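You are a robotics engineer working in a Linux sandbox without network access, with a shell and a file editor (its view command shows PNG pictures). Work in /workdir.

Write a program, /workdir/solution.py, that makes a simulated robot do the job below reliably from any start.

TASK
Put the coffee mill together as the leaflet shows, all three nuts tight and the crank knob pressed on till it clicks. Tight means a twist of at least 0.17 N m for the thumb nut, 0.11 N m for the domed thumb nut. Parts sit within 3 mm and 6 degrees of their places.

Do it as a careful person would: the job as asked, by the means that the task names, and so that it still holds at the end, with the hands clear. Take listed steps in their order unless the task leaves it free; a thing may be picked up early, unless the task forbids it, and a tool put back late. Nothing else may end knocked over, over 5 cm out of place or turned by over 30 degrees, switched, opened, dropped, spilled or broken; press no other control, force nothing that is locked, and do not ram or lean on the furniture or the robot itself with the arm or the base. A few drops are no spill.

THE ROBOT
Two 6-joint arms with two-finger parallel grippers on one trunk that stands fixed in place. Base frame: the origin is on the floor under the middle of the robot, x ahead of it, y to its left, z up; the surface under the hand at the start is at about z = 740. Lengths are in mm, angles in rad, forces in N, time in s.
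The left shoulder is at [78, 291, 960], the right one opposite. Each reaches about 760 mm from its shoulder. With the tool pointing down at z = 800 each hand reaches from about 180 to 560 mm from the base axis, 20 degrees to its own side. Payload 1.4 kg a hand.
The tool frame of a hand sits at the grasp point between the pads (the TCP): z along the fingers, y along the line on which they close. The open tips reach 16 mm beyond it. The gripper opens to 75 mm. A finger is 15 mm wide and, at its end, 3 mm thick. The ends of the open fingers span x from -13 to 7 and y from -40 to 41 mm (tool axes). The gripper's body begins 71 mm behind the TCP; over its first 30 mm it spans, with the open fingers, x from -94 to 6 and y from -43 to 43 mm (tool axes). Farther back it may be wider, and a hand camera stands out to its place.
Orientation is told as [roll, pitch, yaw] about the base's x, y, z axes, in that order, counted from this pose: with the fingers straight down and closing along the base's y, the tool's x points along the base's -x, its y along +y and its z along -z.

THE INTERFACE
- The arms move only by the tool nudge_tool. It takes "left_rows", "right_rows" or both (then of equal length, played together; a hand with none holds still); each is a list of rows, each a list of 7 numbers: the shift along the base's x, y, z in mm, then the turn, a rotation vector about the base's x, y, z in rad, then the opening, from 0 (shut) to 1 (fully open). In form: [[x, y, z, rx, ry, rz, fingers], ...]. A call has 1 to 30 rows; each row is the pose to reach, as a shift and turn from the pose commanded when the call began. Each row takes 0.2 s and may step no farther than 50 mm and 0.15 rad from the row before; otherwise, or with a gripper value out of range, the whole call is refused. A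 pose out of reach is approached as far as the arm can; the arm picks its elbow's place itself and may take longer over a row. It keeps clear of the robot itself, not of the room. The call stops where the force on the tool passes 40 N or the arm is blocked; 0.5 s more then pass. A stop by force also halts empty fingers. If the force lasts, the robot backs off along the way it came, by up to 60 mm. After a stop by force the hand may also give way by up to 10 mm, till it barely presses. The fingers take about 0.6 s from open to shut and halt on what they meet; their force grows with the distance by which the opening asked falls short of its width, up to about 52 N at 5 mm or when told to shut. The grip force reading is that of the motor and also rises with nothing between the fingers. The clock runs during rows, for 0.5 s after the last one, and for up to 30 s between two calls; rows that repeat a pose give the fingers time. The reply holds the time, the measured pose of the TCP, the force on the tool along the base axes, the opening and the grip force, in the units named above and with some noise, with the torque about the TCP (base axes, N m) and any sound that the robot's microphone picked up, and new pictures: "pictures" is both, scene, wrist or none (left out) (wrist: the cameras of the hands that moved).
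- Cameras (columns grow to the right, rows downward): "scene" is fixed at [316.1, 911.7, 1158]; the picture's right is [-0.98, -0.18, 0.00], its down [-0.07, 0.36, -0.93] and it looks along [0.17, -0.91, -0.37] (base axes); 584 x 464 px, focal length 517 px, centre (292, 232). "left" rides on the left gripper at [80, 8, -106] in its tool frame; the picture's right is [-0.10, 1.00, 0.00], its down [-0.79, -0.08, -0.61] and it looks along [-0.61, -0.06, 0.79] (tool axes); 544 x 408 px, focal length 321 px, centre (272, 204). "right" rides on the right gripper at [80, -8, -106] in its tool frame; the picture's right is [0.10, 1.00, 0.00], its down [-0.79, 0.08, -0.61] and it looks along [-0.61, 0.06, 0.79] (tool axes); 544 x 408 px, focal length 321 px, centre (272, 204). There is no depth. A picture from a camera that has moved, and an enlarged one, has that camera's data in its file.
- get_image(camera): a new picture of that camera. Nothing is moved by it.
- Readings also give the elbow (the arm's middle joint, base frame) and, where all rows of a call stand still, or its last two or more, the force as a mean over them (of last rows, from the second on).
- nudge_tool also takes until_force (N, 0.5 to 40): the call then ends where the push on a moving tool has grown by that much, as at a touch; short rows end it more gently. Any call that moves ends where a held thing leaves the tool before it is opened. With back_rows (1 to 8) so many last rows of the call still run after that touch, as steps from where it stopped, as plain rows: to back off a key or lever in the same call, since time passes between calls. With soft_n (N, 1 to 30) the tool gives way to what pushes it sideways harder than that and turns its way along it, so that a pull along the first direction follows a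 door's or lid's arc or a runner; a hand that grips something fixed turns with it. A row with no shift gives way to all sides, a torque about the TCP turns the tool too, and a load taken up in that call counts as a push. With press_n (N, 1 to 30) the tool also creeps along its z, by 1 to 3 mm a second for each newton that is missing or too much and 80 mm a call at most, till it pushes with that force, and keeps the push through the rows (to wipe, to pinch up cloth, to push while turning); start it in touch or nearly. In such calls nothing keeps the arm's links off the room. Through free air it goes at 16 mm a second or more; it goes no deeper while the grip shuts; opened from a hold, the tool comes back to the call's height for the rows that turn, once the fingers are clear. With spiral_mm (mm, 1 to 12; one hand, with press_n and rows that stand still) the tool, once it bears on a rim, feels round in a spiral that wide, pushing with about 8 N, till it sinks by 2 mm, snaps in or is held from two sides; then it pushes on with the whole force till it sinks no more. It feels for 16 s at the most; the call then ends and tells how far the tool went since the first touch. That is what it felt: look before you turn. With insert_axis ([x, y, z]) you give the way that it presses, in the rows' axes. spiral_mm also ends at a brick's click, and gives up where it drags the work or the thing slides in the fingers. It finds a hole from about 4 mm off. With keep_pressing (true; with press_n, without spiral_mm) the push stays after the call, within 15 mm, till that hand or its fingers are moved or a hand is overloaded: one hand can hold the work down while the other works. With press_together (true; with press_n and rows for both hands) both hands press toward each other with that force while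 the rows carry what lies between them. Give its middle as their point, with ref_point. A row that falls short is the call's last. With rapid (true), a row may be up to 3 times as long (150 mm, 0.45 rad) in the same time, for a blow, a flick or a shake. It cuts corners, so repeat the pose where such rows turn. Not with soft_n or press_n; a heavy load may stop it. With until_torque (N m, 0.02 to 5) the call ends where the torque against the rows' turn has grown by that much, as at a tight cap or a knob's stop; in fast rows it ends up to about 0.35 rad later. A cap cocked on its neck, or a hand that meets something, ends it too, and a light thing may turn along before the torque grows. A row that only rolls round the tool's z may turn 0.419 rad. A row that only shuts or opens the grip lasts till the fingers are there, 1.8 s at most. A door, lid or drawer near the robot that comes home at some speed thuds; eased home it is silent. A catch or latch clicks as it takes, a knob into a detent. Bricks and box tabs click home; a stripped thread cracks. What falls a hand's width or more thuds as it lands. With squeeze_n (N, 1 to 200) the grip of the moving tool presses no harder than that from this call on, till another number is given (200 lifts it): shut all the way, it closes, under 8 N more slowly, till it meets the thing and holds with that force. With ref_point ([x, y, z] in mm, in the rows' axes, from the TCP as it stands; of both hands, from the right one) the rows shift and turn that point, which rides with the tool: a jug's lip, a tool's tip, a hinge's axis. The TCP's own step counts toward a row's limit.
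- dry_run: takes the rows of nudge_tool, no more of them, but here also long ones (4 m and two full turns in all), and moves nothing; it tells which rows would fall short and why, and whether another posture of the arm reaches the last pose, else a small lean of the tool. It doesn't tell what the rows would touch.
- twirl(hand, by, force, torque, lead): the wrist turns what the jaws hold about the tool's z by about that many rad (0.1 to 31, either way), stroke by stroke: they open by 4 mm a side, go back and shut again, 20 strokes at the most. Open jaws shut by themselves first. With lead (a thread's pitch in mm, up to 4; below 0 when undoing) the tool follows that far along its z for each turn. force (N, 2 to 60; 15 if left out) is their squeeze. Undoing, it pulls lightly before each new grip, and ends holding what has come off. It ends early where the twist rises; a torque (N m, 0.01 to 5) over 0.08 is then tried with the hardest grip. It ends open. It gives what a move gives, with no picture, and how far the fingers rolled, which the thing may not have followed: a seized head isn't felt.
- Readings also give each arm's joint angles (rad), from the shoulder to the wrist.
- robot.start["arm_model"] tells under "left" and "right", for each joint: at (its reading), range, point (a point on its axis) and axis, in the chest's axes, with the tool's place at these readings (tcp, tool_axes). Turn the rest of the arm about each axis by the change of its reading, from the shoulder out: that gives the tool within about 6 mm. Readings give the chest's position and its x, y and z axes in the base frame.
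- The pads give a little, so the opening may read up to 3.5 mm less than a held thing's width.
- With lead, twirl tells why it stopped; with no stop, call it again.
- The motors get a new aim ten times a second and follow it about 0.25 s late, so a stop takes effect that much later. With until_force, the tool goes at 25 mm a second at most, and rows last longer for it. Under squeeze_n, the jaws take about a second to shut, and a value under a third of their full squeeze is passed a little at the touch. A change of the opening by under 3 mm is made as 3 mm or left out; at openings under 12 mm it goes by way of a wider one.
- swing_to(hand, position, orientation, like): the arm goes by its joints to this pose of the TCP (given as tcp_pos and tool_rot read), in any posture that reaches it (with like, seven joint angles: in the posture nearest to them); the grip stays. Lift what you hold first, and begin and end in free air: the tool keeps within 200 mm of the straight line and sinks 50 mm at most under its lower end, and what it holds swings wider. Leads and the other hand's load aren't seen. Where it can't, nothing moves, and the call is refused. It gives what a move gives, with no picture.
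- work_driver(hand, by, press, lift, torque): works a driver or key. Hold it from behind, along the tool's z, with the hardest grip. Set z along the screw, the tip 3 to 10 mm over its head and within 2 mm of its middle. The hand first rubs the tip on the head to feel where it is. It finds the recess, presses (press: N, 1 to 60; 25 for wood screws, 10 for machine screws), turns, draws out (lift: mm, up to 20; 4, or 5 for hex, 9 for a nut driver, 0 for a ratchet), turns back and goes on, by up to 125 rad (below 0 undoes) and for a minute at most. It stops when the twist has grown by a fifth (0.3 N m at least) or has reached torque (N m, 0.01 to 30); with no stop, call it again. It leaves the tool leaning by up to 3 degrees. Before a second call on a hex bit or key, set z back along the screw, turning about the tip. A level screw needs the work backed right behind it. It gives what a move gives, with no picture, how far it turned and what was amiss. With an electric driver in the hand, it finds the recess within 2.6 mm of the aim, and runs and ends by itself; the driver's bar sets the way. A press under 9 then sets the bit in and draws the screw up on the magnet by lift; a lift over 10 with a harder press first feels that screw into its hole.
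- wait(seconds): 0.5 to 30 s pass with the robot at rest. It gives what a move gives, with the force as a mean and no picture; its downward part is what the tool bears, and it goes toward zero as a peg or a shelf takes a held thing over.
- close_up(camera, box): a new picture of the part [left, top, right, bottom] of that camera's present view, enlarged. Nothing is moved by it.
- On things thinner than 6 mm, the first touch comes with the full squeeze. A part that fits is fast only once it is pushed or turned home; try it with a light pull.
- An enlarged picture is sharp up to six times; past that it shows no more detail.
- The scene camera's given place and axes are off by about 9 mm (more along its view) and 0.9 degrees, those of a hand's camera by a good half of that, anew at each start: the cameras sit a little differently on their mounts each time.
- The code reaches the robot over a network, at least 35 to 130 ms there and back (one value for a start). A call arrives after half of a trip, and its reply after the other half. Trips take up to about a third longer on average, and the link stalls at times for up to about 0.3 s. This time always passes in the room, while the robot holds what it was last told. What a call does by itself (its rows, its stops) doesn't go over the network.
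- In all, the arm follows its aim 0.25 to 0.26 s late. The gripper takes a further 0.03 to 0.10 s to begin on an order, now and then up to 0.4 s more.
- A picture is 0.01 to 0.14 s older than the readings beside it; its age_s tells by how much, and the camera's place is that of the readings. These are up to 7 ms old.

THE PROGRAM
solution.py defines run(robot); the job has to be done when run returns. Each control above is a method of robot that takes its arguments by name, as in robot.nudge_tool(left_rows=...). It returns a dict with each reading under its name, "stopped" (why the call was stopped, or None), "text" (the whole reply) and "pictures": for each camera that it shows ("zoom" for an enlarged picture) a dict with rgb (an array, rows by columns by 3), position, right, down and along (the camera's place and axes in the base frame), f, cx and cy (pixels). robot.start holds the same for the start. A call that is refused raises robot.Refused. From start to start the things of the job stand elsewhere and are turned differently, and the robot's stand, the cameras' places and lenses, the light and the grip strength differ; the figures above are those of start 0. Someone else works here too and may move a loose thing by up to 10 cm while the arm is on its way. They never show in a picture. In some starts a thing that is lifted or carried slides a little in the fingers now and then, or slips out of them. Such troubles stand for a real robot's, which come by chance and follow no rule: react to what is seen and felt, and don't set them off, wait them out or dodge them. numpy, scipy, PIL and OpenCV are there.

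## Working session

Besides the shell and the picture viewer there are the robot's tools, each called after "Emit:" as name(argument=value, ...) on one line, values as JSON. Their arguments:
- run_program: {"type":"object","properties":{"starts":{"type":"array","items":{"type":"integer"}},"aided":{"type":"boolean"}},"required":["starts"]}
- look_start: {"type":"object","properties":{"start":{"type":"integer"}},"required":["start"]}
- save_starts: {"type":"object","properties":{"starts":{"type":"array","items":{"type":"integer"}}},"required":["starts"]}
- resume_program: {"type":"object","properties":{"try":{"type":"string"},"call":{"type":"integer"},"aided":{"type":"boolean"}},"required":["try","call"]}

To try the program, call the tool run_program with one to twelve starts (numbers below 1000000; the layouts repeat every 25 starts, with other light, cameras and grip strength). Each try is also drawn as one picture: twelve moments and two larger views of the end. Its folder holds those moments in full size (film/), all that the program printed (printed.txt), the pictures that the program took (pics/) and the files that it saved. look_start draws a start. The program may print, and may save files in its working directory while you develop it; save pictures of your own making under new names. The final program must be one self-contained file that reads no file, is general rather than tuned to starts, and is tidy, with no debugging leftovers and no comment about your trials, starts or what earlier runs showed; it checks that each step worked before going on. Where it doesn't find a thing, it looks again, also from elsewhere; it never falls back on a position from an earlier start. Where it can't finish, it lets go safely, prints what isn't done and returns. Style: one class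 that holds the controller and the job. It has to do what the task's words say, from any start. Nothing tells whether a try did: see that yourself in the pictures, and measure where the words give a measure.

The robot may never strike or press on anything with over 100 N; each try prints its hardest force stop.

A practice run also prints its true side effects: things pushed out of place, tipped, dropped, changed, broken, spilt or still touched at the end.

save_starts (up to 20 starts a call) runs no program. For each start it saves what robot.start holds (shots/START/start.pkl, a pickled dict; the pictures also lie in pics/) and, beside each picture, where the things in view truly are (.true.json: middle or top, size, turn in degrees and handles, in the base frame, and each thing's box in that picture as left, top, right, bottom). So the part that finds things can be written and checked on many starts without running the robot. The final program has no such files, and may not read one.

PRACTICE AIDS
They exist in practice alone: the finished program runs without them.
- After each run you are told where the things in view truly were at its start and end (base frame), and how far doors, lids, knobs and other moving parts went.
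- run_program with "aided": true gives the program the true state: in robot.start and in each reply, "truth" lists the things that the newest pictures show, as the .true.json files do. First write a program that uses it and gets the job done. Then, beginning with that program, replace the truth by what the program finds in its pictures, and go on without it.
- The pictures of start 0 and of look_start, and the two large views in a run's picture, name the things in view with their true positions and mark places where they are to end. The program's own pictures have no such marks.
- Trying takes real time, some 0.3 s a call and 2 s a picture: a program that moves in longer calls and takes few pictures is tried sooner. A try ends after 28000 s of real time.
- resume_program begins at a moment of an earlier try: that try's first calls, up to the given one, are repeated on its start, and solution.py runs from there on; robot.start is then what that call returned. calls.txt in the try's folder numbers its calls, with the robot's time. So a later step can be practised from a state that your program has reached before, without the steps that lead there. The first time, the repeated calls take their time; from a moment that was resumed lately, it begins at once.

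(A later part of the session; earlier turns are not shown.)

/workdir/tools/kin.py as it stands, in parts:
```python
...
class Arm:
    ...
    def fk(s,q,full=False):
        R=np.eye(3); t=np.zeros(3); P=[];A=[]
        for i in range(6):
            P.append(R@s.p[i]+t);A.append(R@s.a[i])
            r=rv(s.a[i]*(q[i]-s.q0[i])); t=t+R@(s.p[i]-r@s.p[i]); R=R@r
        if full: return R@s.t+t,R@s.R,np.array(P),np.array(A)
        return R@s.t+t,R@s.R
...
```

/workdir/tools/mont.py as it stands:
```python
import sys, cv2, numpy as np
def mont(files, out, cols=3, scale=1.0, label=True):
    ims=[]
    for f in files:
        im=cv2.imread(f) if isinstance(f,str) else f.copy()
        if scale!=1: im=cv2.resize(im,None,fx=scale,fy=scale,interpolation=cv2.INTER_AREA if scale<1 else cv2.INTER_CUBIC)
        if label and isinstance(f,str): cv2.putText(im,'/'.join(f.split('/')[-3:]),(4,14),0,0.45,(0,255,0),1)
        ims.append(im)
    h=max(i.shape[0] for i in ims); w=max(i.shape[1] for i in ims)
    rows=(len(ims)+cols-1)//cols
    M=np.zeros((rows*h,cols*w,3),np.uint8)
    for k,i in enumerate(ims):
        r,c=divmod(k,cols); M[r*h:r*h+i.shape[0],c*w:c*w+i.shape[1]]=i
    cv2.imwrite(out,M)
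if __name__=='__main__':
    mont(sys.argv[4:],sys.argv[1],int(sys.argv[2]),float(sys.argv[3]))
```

View /workdir/viz/m1.png

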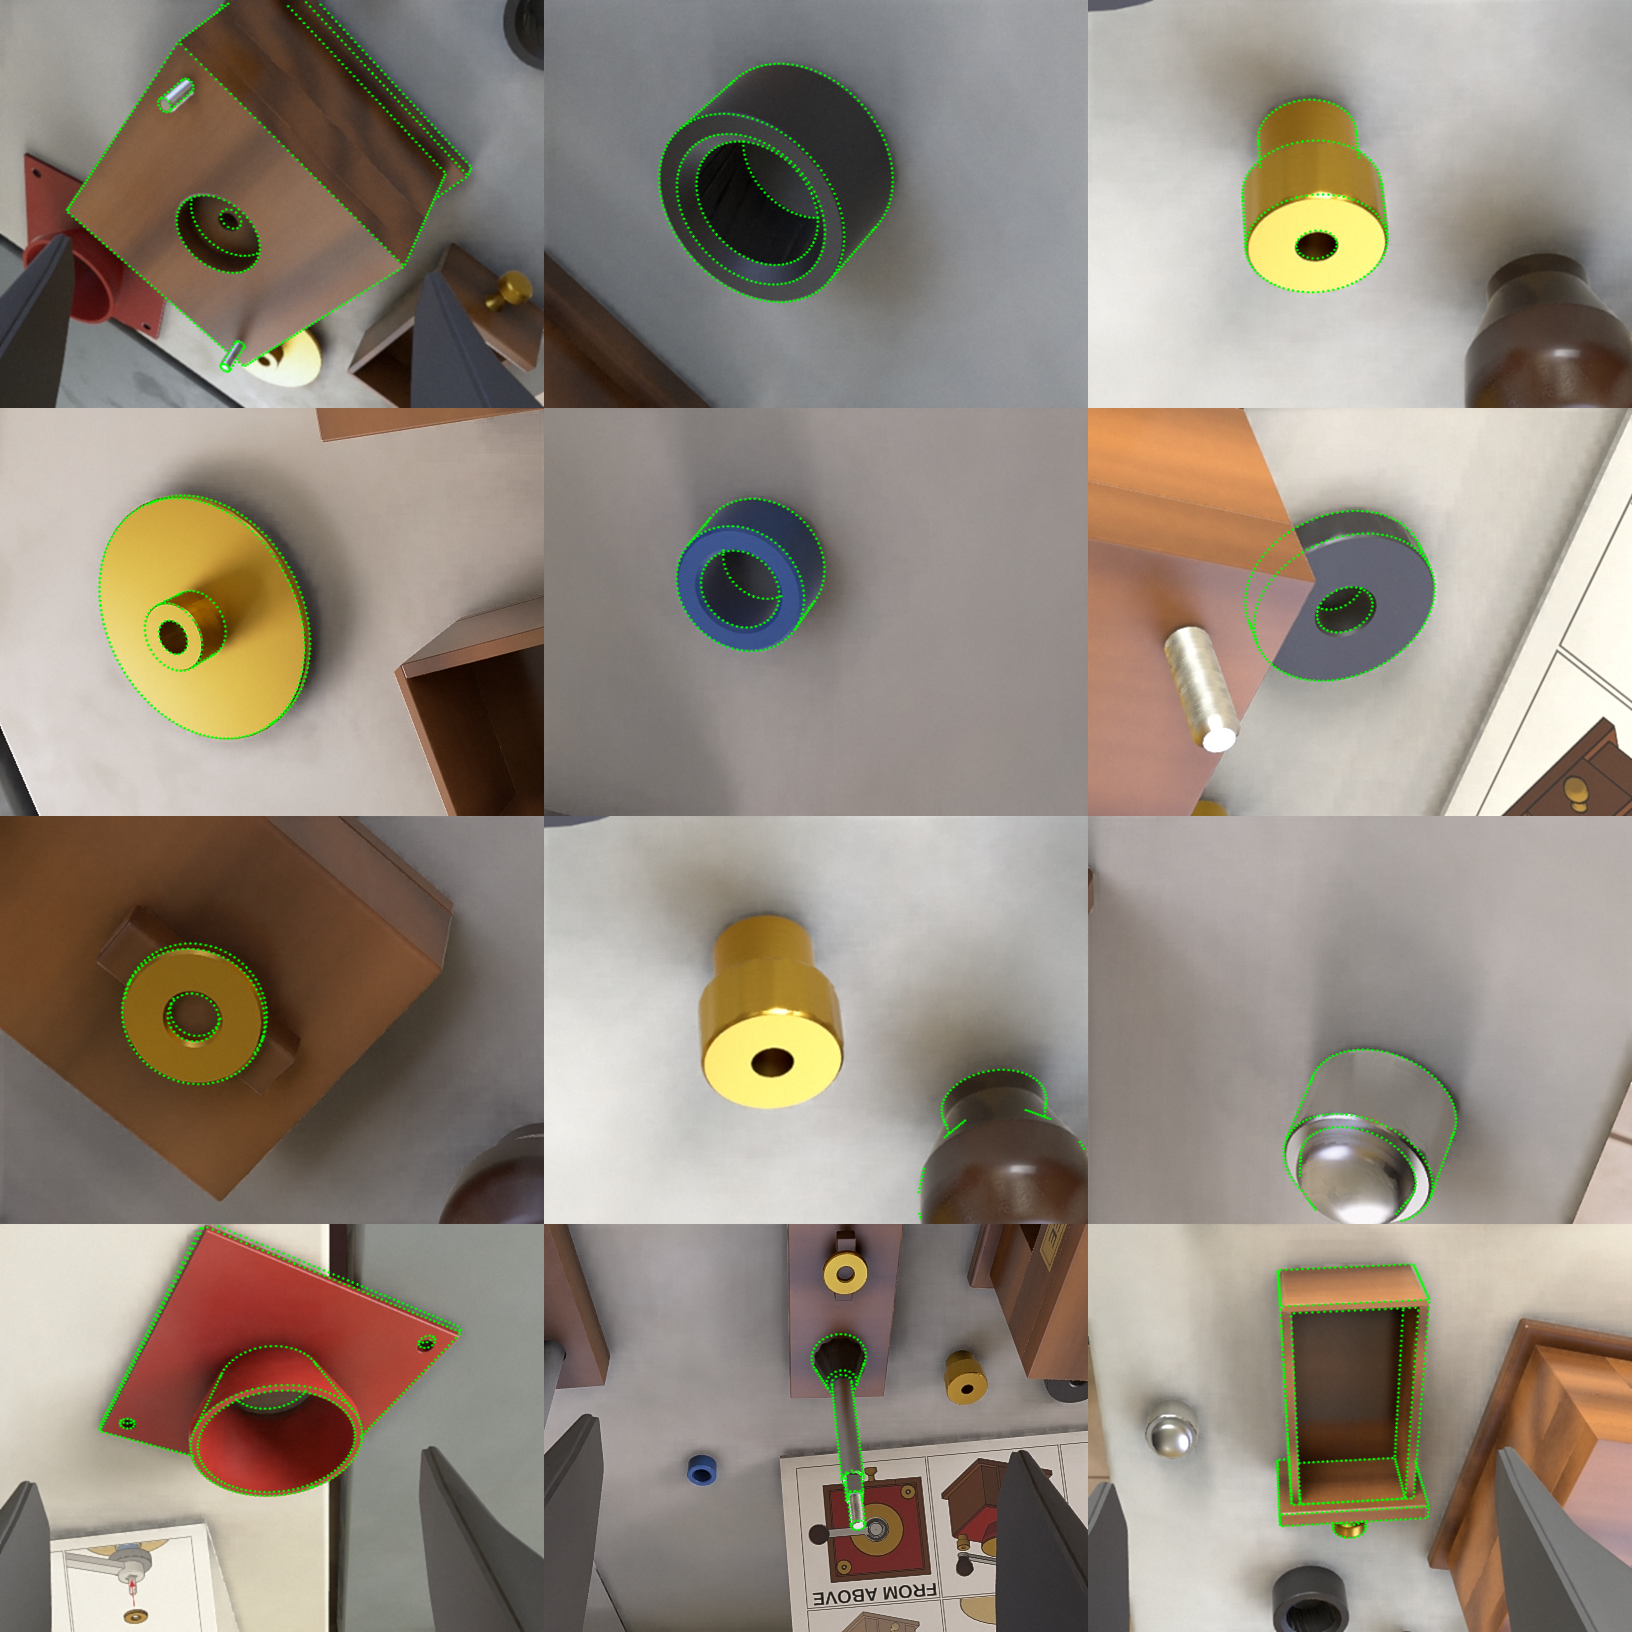

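```bash
cd /workdir
python3 - <<'E'
import sys,pickle; sys.path.insert(0,'tools')
from kin import *
np.set_printoptions(precision=4,suppress=True,linewidth=150)
for s in (0,6):
  d=pickle.load(open(f'shots/{s}/start.pkl','rb'))
  for h in('left','right'):
    A=Arm(d['arm_model'][h]); t,R,P,Ax=A.fk(np.array([0,0,np.pi/2,np.pi/2,np.pi/2,0]),True); print(t);print(R);print(np.c_[P,Ax,A.rng])
print(d['arm_model']['left']); print(d.keys()); print(d['text'] if 'text' in d else '')
E
python3 - <<'E'
import pickle
log=pickle.load(open('/workdir/runs/008_start12/log.pkl','rb'))
for n,k,r in log[3:5]: print(n,r['text'])
E
python3 old/b5.py crank 3 2>&1 | tail -1
```

```text
[ 281.0099  299.9932 1043.7051]
[[-1.      0.0001 -0.0002]
 [ 0.0001  1.      0.    ]
 [ 0.0002  0.     -1.    ]]
[[  60.      300.      919.1       0.        0.       -1.       -2.5831    3.0194]
 [  80.036   299.9918  960.        0.        1.        0.       -1.5359    2.0595]
 [  80.0099  299.9995 1223.9493    0.        1.        0.        0.0349    3.0543]
 [ 325.0055  299.9954 1283.9663    0.        1.        0.       -1.5359    1.5359]
 [ 364.557   299.9811 1209.907     1.       -0.       -0.0002    0.0349    3.1067]
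 [ 325.0622  299.998  1174.6633    0.0002   -0.        1.       -2.0595    2.0595]]
[ 280.9983 -300.0233 1043.6987]
[[-1.     -0.     -0.0001]
 [-0.      1.     -0.0001]
 [ 0.0001 -0.0001 -1.    ]]
[[  60.     -300.      919.1       0.        0.        1.       -2.5831    3.0194]
 [  79.97   -300.0205  960.       -0.        1.        0.       -1.5359    2.0595]
 [  80.0087 -299.968  1224.0059   -0.        1.       -0.        0.0349    3.0543]
 [ 325.0438 -299.9693 1284.0314   -0.        1.       -0.       -1.5359    1.5359]
 [ 364.4591 -300.0152 1209.998    -1.       -0.        0.0002    0.0349    3.1067]
 [ 325.0415 -300.0092 1174.7279   -0.0002   -0.0001   -1.       -2.0595    2.0595]]
[ 281.0003  300.0261 1043.6295]
[[-1.      0.0001 -0.0001]
 [ 0.0001  1.      0.    ]
 [ 0.0001  0.     -1.    ]]
[[  60.      300.      919.1       0.        0.       -1.       -2.5831    3.0194]
 [  80.0122  299.9642  960.        0.        1.        0.       -1.5359    2.0595]
 [  79.996   299.9358 1223.9546    0.        1.       -0.        0.0349    3.0543]
 [ 325.0041  300.0071 1283.9975    0.        1.       -0.       -1.5359    1.5359]
 [ 364.513   299.9338 1209.9433    1.       -0.       -0.0001    0.0349    3.1067]
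 [ 325.0237  299.9517 1174.6924    0.0001   -0.        1.       -2.0595    2.0595]]
[ 280.9961 -300.0271 1043.6587]
[[-1.      0.0001 -0.    ]
 [ 0.0001  1.     -0.    ]
 [ 0.     -0.     -1.    ]]
[[  60.     -300.      919.1       0.        0.        1.       -2.5831    3.0194]
 [  80.026  -300.0016  960.        0.0001    1.        0.       -1.5359    2.0595]
 [  79.981  -300.0195 1223.9538    0.0001    1.       -0.        0.0349    3.0543]
 [ 325.0306 -299.9968 1283.9455    0.0001    1.        0.       -1.5359    1.5359]
 [ 364.5173 -300.0388 1209.9627   -1.        0.0001   -0.        0.0349    3.1067]
 [ 325.0595 -300.0073 1174.6429    0.       -0.       -1.       -2.0595    2.0595]]
{'at': [0.77301, 0.29444, 0.0, 1.4214, 1.41686, 1.57603, 0.76288], 'range': [[-2.58309, 3.01942], [-1.53589, 2.05949], [0.0, 0.0], [0.03491, 3.05433], [-1.53589, 1.53589], [0.03491, 3.10669], [-2.05949, 2.05949]], 'point': [[60.0, 300.0, -40.9], [74.3, 286.0, 0.0], [74.3, 286.0, 0.0], [129.1, 232.5, 252.6], [308.9, 57.2, 276.6], [337.6, 29.1, 202.9], [309.7, 56.6, 167.3]], 'axis': [[0.0, 0.0, -1.0], [0.6983, 0.7158, 0.0], [0.0, 0.0, 0.0], [0.6983, 0.7158, 0.0], [0.6983, 0.7158, 0.0], [0.7158, -0.6983, 0.0088], [-0.01, 0.0024, 0.9999]], 'slides': [False, False, False, False, False, False, False], 'tcp': [267.0, 56.8, 35.8], 'tool_axes': [[-0.9999, 0.0102, -0.01], [0.0102, 0.9999, -0.0023], [0.01, -0.0024, -0.9999]]}
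dict_keys(['stopped', 'text', 'time_s', 'left_tcp_pos', 'left_tool_rot', 'left_contact_force', 'left_wrist_torque', 'left_opening', 'left_grasp_force', 'left_joint angles', 'left_elbow', 'right_tcp_pos', 'right_tool_rot', 'right_contact_force', 'right_wrist_torque', 'right_opening', 'right_grasp_force', 'right_joint angles', 'right_elbow', 'chest position', 'chest axes', 'pictures', 'arm_model'])
time_s: 0.0
left_tcp_pos: [267.0, 57.0, 995.9]
left_tool_rot: [-0.002, -0.01, -0.01]
left_contact_force: [0.4, 0.1, -0.6]
left_wrist_torque: [0.02, -0.01, 0.0]
left_opening: 75.0
left_grasp_force: 0.0
left_joint angles: [0.773, 0.295, 0.0, 1.421, 1.417, 1.576, 0.763]
left_elbow: [128.9, 233.0, 1213.0]
right_tcp_pos: [300.7, -255.3, 994.0]
right_tool_rot: [0.01, 0.0, 0.005]
right_contact_force: [-0.6, -0.8, -0.6]
right_wrist_torque: [0.02, -0.02, 0.0]
right_opening: 75.0
right_grasp_force: 0.0
right_joint angles: [0.15, 0.059, 0.0, 1.709, 1.372, 1.56, 0.147]
right_elbow: [95.0, -295.0, 1224.0]
chest position: [0.0, -0.0, 959.9]
chest axes: [[1.0, 0.0004, 0.0], [-0.0004, 1.0, 0.0], [0.0, 0.0, 1.0]]
nudge_tool time_s: 5.4
left_tcp_pos: [379.4, 101.2, 899.2]
left_tool_rot: [-0.003, -0.166, -0.532]
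left_contact_force: [-6.3, 4.5, -0.9]
left_wrist_torque: [0.02, -0.02, 0.05]
left_opening: 75.0
left_grasp_force: 0.1
left_joint angles: [0.555, 0.443, 0.0, 1.587, 0.944, 1.571, 0.021]
left_elbow: [172.9, 230.0, 1197.9]
right_tcp_pos: [311.6, -116.8, 995.0]
right_tool_rot: [0.0, -0.003, 0.014]
right_contact_force: [0.1, -0.3, -0.4]
right_wrist_torque: [0.03, 0.01, 0.0]
right_opening: 75.0
right_grasp_force: 0.1
right_joint angles: [0.557, 0.291, 0.0, 1.428, 1.417, 1.573, 0.543]
right_elbow: [142.0, -249.1, 1213.0]
left joints allow a turn about the tool's z of: [2.094, -2.094]
chest position: [-0.0, -0.1, 960.1]
chest axes: [[1.0, 0.0, 0.0], [0.0, 1.0, 0.0], [0.0, 0.0, 1.0]]
nudge_tool time_s: 8.2
left_tcp_pos: [374.7, 104.6, 897.7]
left_tool_rot: [-0.002, -0.147, -0.545]
left_contact_force: [-2.5, 1.7, -1.3]
left_wrist_torque: [0.02, -0.05, 0.01]
left_opening: 75.0
left_grasp_force: 0.1
left_joint angles: [0.553, 0.443, 0.0, 1.595, 0.958, 1.571, 0.01]
left_elbow: [172.9, 230.0, 1197.9]
right_tcp_pos: [311.6, -116.8, 995.1]
right_tool_rot: [0.0, -0.003, 0.014]
right_contact_force: [0.7, -0.2, 0.1]
right_wrist_torque: [0.01, -0.02, 0.02]
right_opening: 75.0
right_grasp_force: 0.0
right_joint angles: [0.557, 0.291, 0.0, 1.428, 1.417, 1.573, 0.543]
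right_elbow: [142.0, -249.1, 1213.0]
left joints allow a turn about the tool's z of: [2.094, -2.094]
chest position: [-0.0, -0.1, 960.1]
chest axes: [[1.0, 0.0, 0.0], [0.0, 1.0, 0.0], [0.0, 0.0, 1.0]]
crank 4 good 0.53 x0=-41.65±1.32 r=10.50±0.42 h=10.54±1.95 w=5.46±0.16 t=6.66±1.65 x1=42.88±0.70 r1=8.90±0.25 z1=6.39±1.13 p=3.92±0.21 ph=20.78±1.25 q=3.48±0.50 shift [-0.31 -0.02  0.03]
```

```bash
cd /workdir; ls runs/006_start1/pics runs/004_start1/pics | grep png | tr '\n' ' '; cat exp/e3.py | head -40
```

```text
000_left.png 000_right.png 000_scene.png 001_zoom.png 002_zoom.png 003_zoom.png 004_zoom.png 005_zoom.png 006_zoom.png 007_zoom.png 008_zoom.png 009_zoom.png 010_zoom.png 011_zoom.png 012_zoom.png 013_zoom.png 014_zoom.png 015_zoom.png 016_zoom.png 017_zoom.png 018_zoom.png 019_zoom.png 020_zoom.png 021_zoom.png 022_zoom.png 023_zoom.png 024_zoom.png 025_zoom.png 026_zoom.png 000_left.png 000_right.png 000_scene.png 003_right.png 004_zoom.png 005_right.png 007_zoom.png 008_right.png 009_zoom.png 010_right.png 011_zoom.png 014_zoom.png 016_zoom.png 018_zoom.png 021_zoom.png 023_zoom.png 024_zoom.png def run(robot):
    d=JC(robot,{'left':[-0.19,.28,.45,-.47,.45,2.08]}); h='left'
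    rng=np.random.default_rng(1)
    base=np.array([340,153,900.]); R=ori(-20,8)
    for i in range(14):
        p=base+rng.uniform(-1,1,3)*[25,25,10]*(1 if i%2==0 else .15); 
        if i%2: p=p-base+last
        last=p
        for j in range(3):
            d.to(h,p,R); print(i,j,'e',d.tp(h)[0]-p,'dq',np.round(d.dq*1e3),'err',np.round(d.err*1e3,1),'lag',np.round(d.lag*1e3))
        d.call('close_up',camera=h,box=[120,10,440,250])
    # into the recess, then pull
    d.fine(h,[368,153,860],ori(-20,5),op=0.15); d.show(h)
    d.fine(h,[368,153,835],ori(-20,5),pictures='both'); d.show(h)
    for k in range(1,9):
        d.nudge(h,(0,-6,0),hold=2); d.show(h)
    d.nudge(h,(0,12,0),hold=2,pictures='both'); print(d.thing('coffee mill case'))
    d.nudge(h,(0,0,50),hold=2,pictures='both'); print(d.thing('coffee mill case'))
    d.save()
```

```bash
cd /workdir; python3 tools/mont.py viz/m1.png 3 0.8 runs/006_start1/pics/0{14,16,18,21,23,24}_zoom.png; python3 - <<'E'
import pickle
log=pickle.load(open('/workdir/runs/006_start1/log.pkl','rb'))
for n,k,r in log: print(n,{a:b for a,b in k.items() if 'rows' not in a},r.get('left_tcp_pos'),r.get('left_tool_rot'),r.get('left_opening'),r.get('right_tcp_pos'),r.get('right_tool_rot'),r.get('right_opening'))
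E
```

```text
start {} [308.7, 121.4, 996.8] [-0.01, -0.002, -0.014] 75.0 [305.6, -133.5, 995.2] [-0.004, -0.002, 0.014] 75.0
nudge_tool {} [303.2, 296.9, 999.6] [-0.002, 0.007, 0.028] 75.0 [305.5, -133.5, 995.2] [-0.004, -0.002, 0.014] 75.0
nudge_tool {} [303.2, 298.2, 999.9] [-0.002, 0.007, 0.01] 75.0 [327.8, -129.8, 937.0] [-0.001, -0.003, -0.002] 75.0
nudge_tool {'pictures': 'wrist'} [303.1, 298.2, 999.9] [-0.002, 0.007, 0.01] 75.0 [330.3, -128.6, 936.3] [0.003, -0.014, -0.002] 75.0
close_up {'camera': 'right', 'box': [150, 130, 400, 318]} None None None None None None
nudge_tool {'pictures': 'wrist'} [303.0, 298.2, 999.8] [-0.002, 0.007, 0.01] 75.0 [330.7, -128.8, 936.1] [0.003, -0.014, -0.004] 50.0
close_up {'camera': 'right', 'box': [150, 130, 400, 318]} None None None None None None
nudge_tool {'pictures': 'wrist'} [302.9, 298.2, 999.8] [-0.002, 0.007, 0.01] 75.0 [330.7, -128.9, 935.6] [0.003, -0.014, -0.004] 25.1
close_up {'camera': 'right', 'box': [150, 130, 400, 318]} None None None None None None
nudge_tool {'pictures': 'wrist'} [302.8, 298.2, 999.8] [-0.002, 0.007, 0.01] 75.0 [330.8, -128.8, 934.9] [0.003, -0.014, -0.004] 0.0
close_up {'camera': 'right', 'box': [150, 130, 400, 318]} None None None None None None
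nudge_tool {} [302.7, 298.2, 999.7] [-0.002, 0.007, 0.01] 75.0 [330.4, -131.4, 920.9] [-0.024, 0.016, -0.473] 0.0
close_up {'camera': 'scene', 'box': [106, 129, 335, 311]} None None None None None None
nudge_tool {} [302.8, 298.2, 999.6] [-0.002, 0.009, 0.01] 75.0 [330.6, -130.4, 929.6] [0.004, -0.002, -0.489] 37.9
close_up {'camera': 'scene', 'box': [104, 119, 334, 301]} None None None None None None
nudge_tool {} [302.7, 298.2, 999.6] [-0.002, 0.009, 0.01] 75.0 [328.2, -131.8, 935.8] [0.014, -0.011, 0.237] 37.9
close_up {'camera': 'scene', 'box': [101, 111, 333, 296]} None None None None None None
nudge_tool {} [302.6, 298.2, 999.6] [-0.002, 0.009, 0.01] 75.0 [331.5, -126.5, 933.0] [0.005, -0.009, 1.082] 37.9
close_up {'camera': 'scene', 'box': [104, 114, 333, 295]} None None None None None None
nudge_tool {} [302.6, 298.2, 999.5] [-0.002, 0.009, 0.01] 75.0 [329.3, -128.9, 930.4] [0.005, 0.003, 1.082] 0.0
close_up {'camera': 'scene', 'box': [102, 117, 332, 300]} None None None None None None
close_up {'camera': 'scene', 'box': [181, 218, 256, 278]} None None None None None None
```

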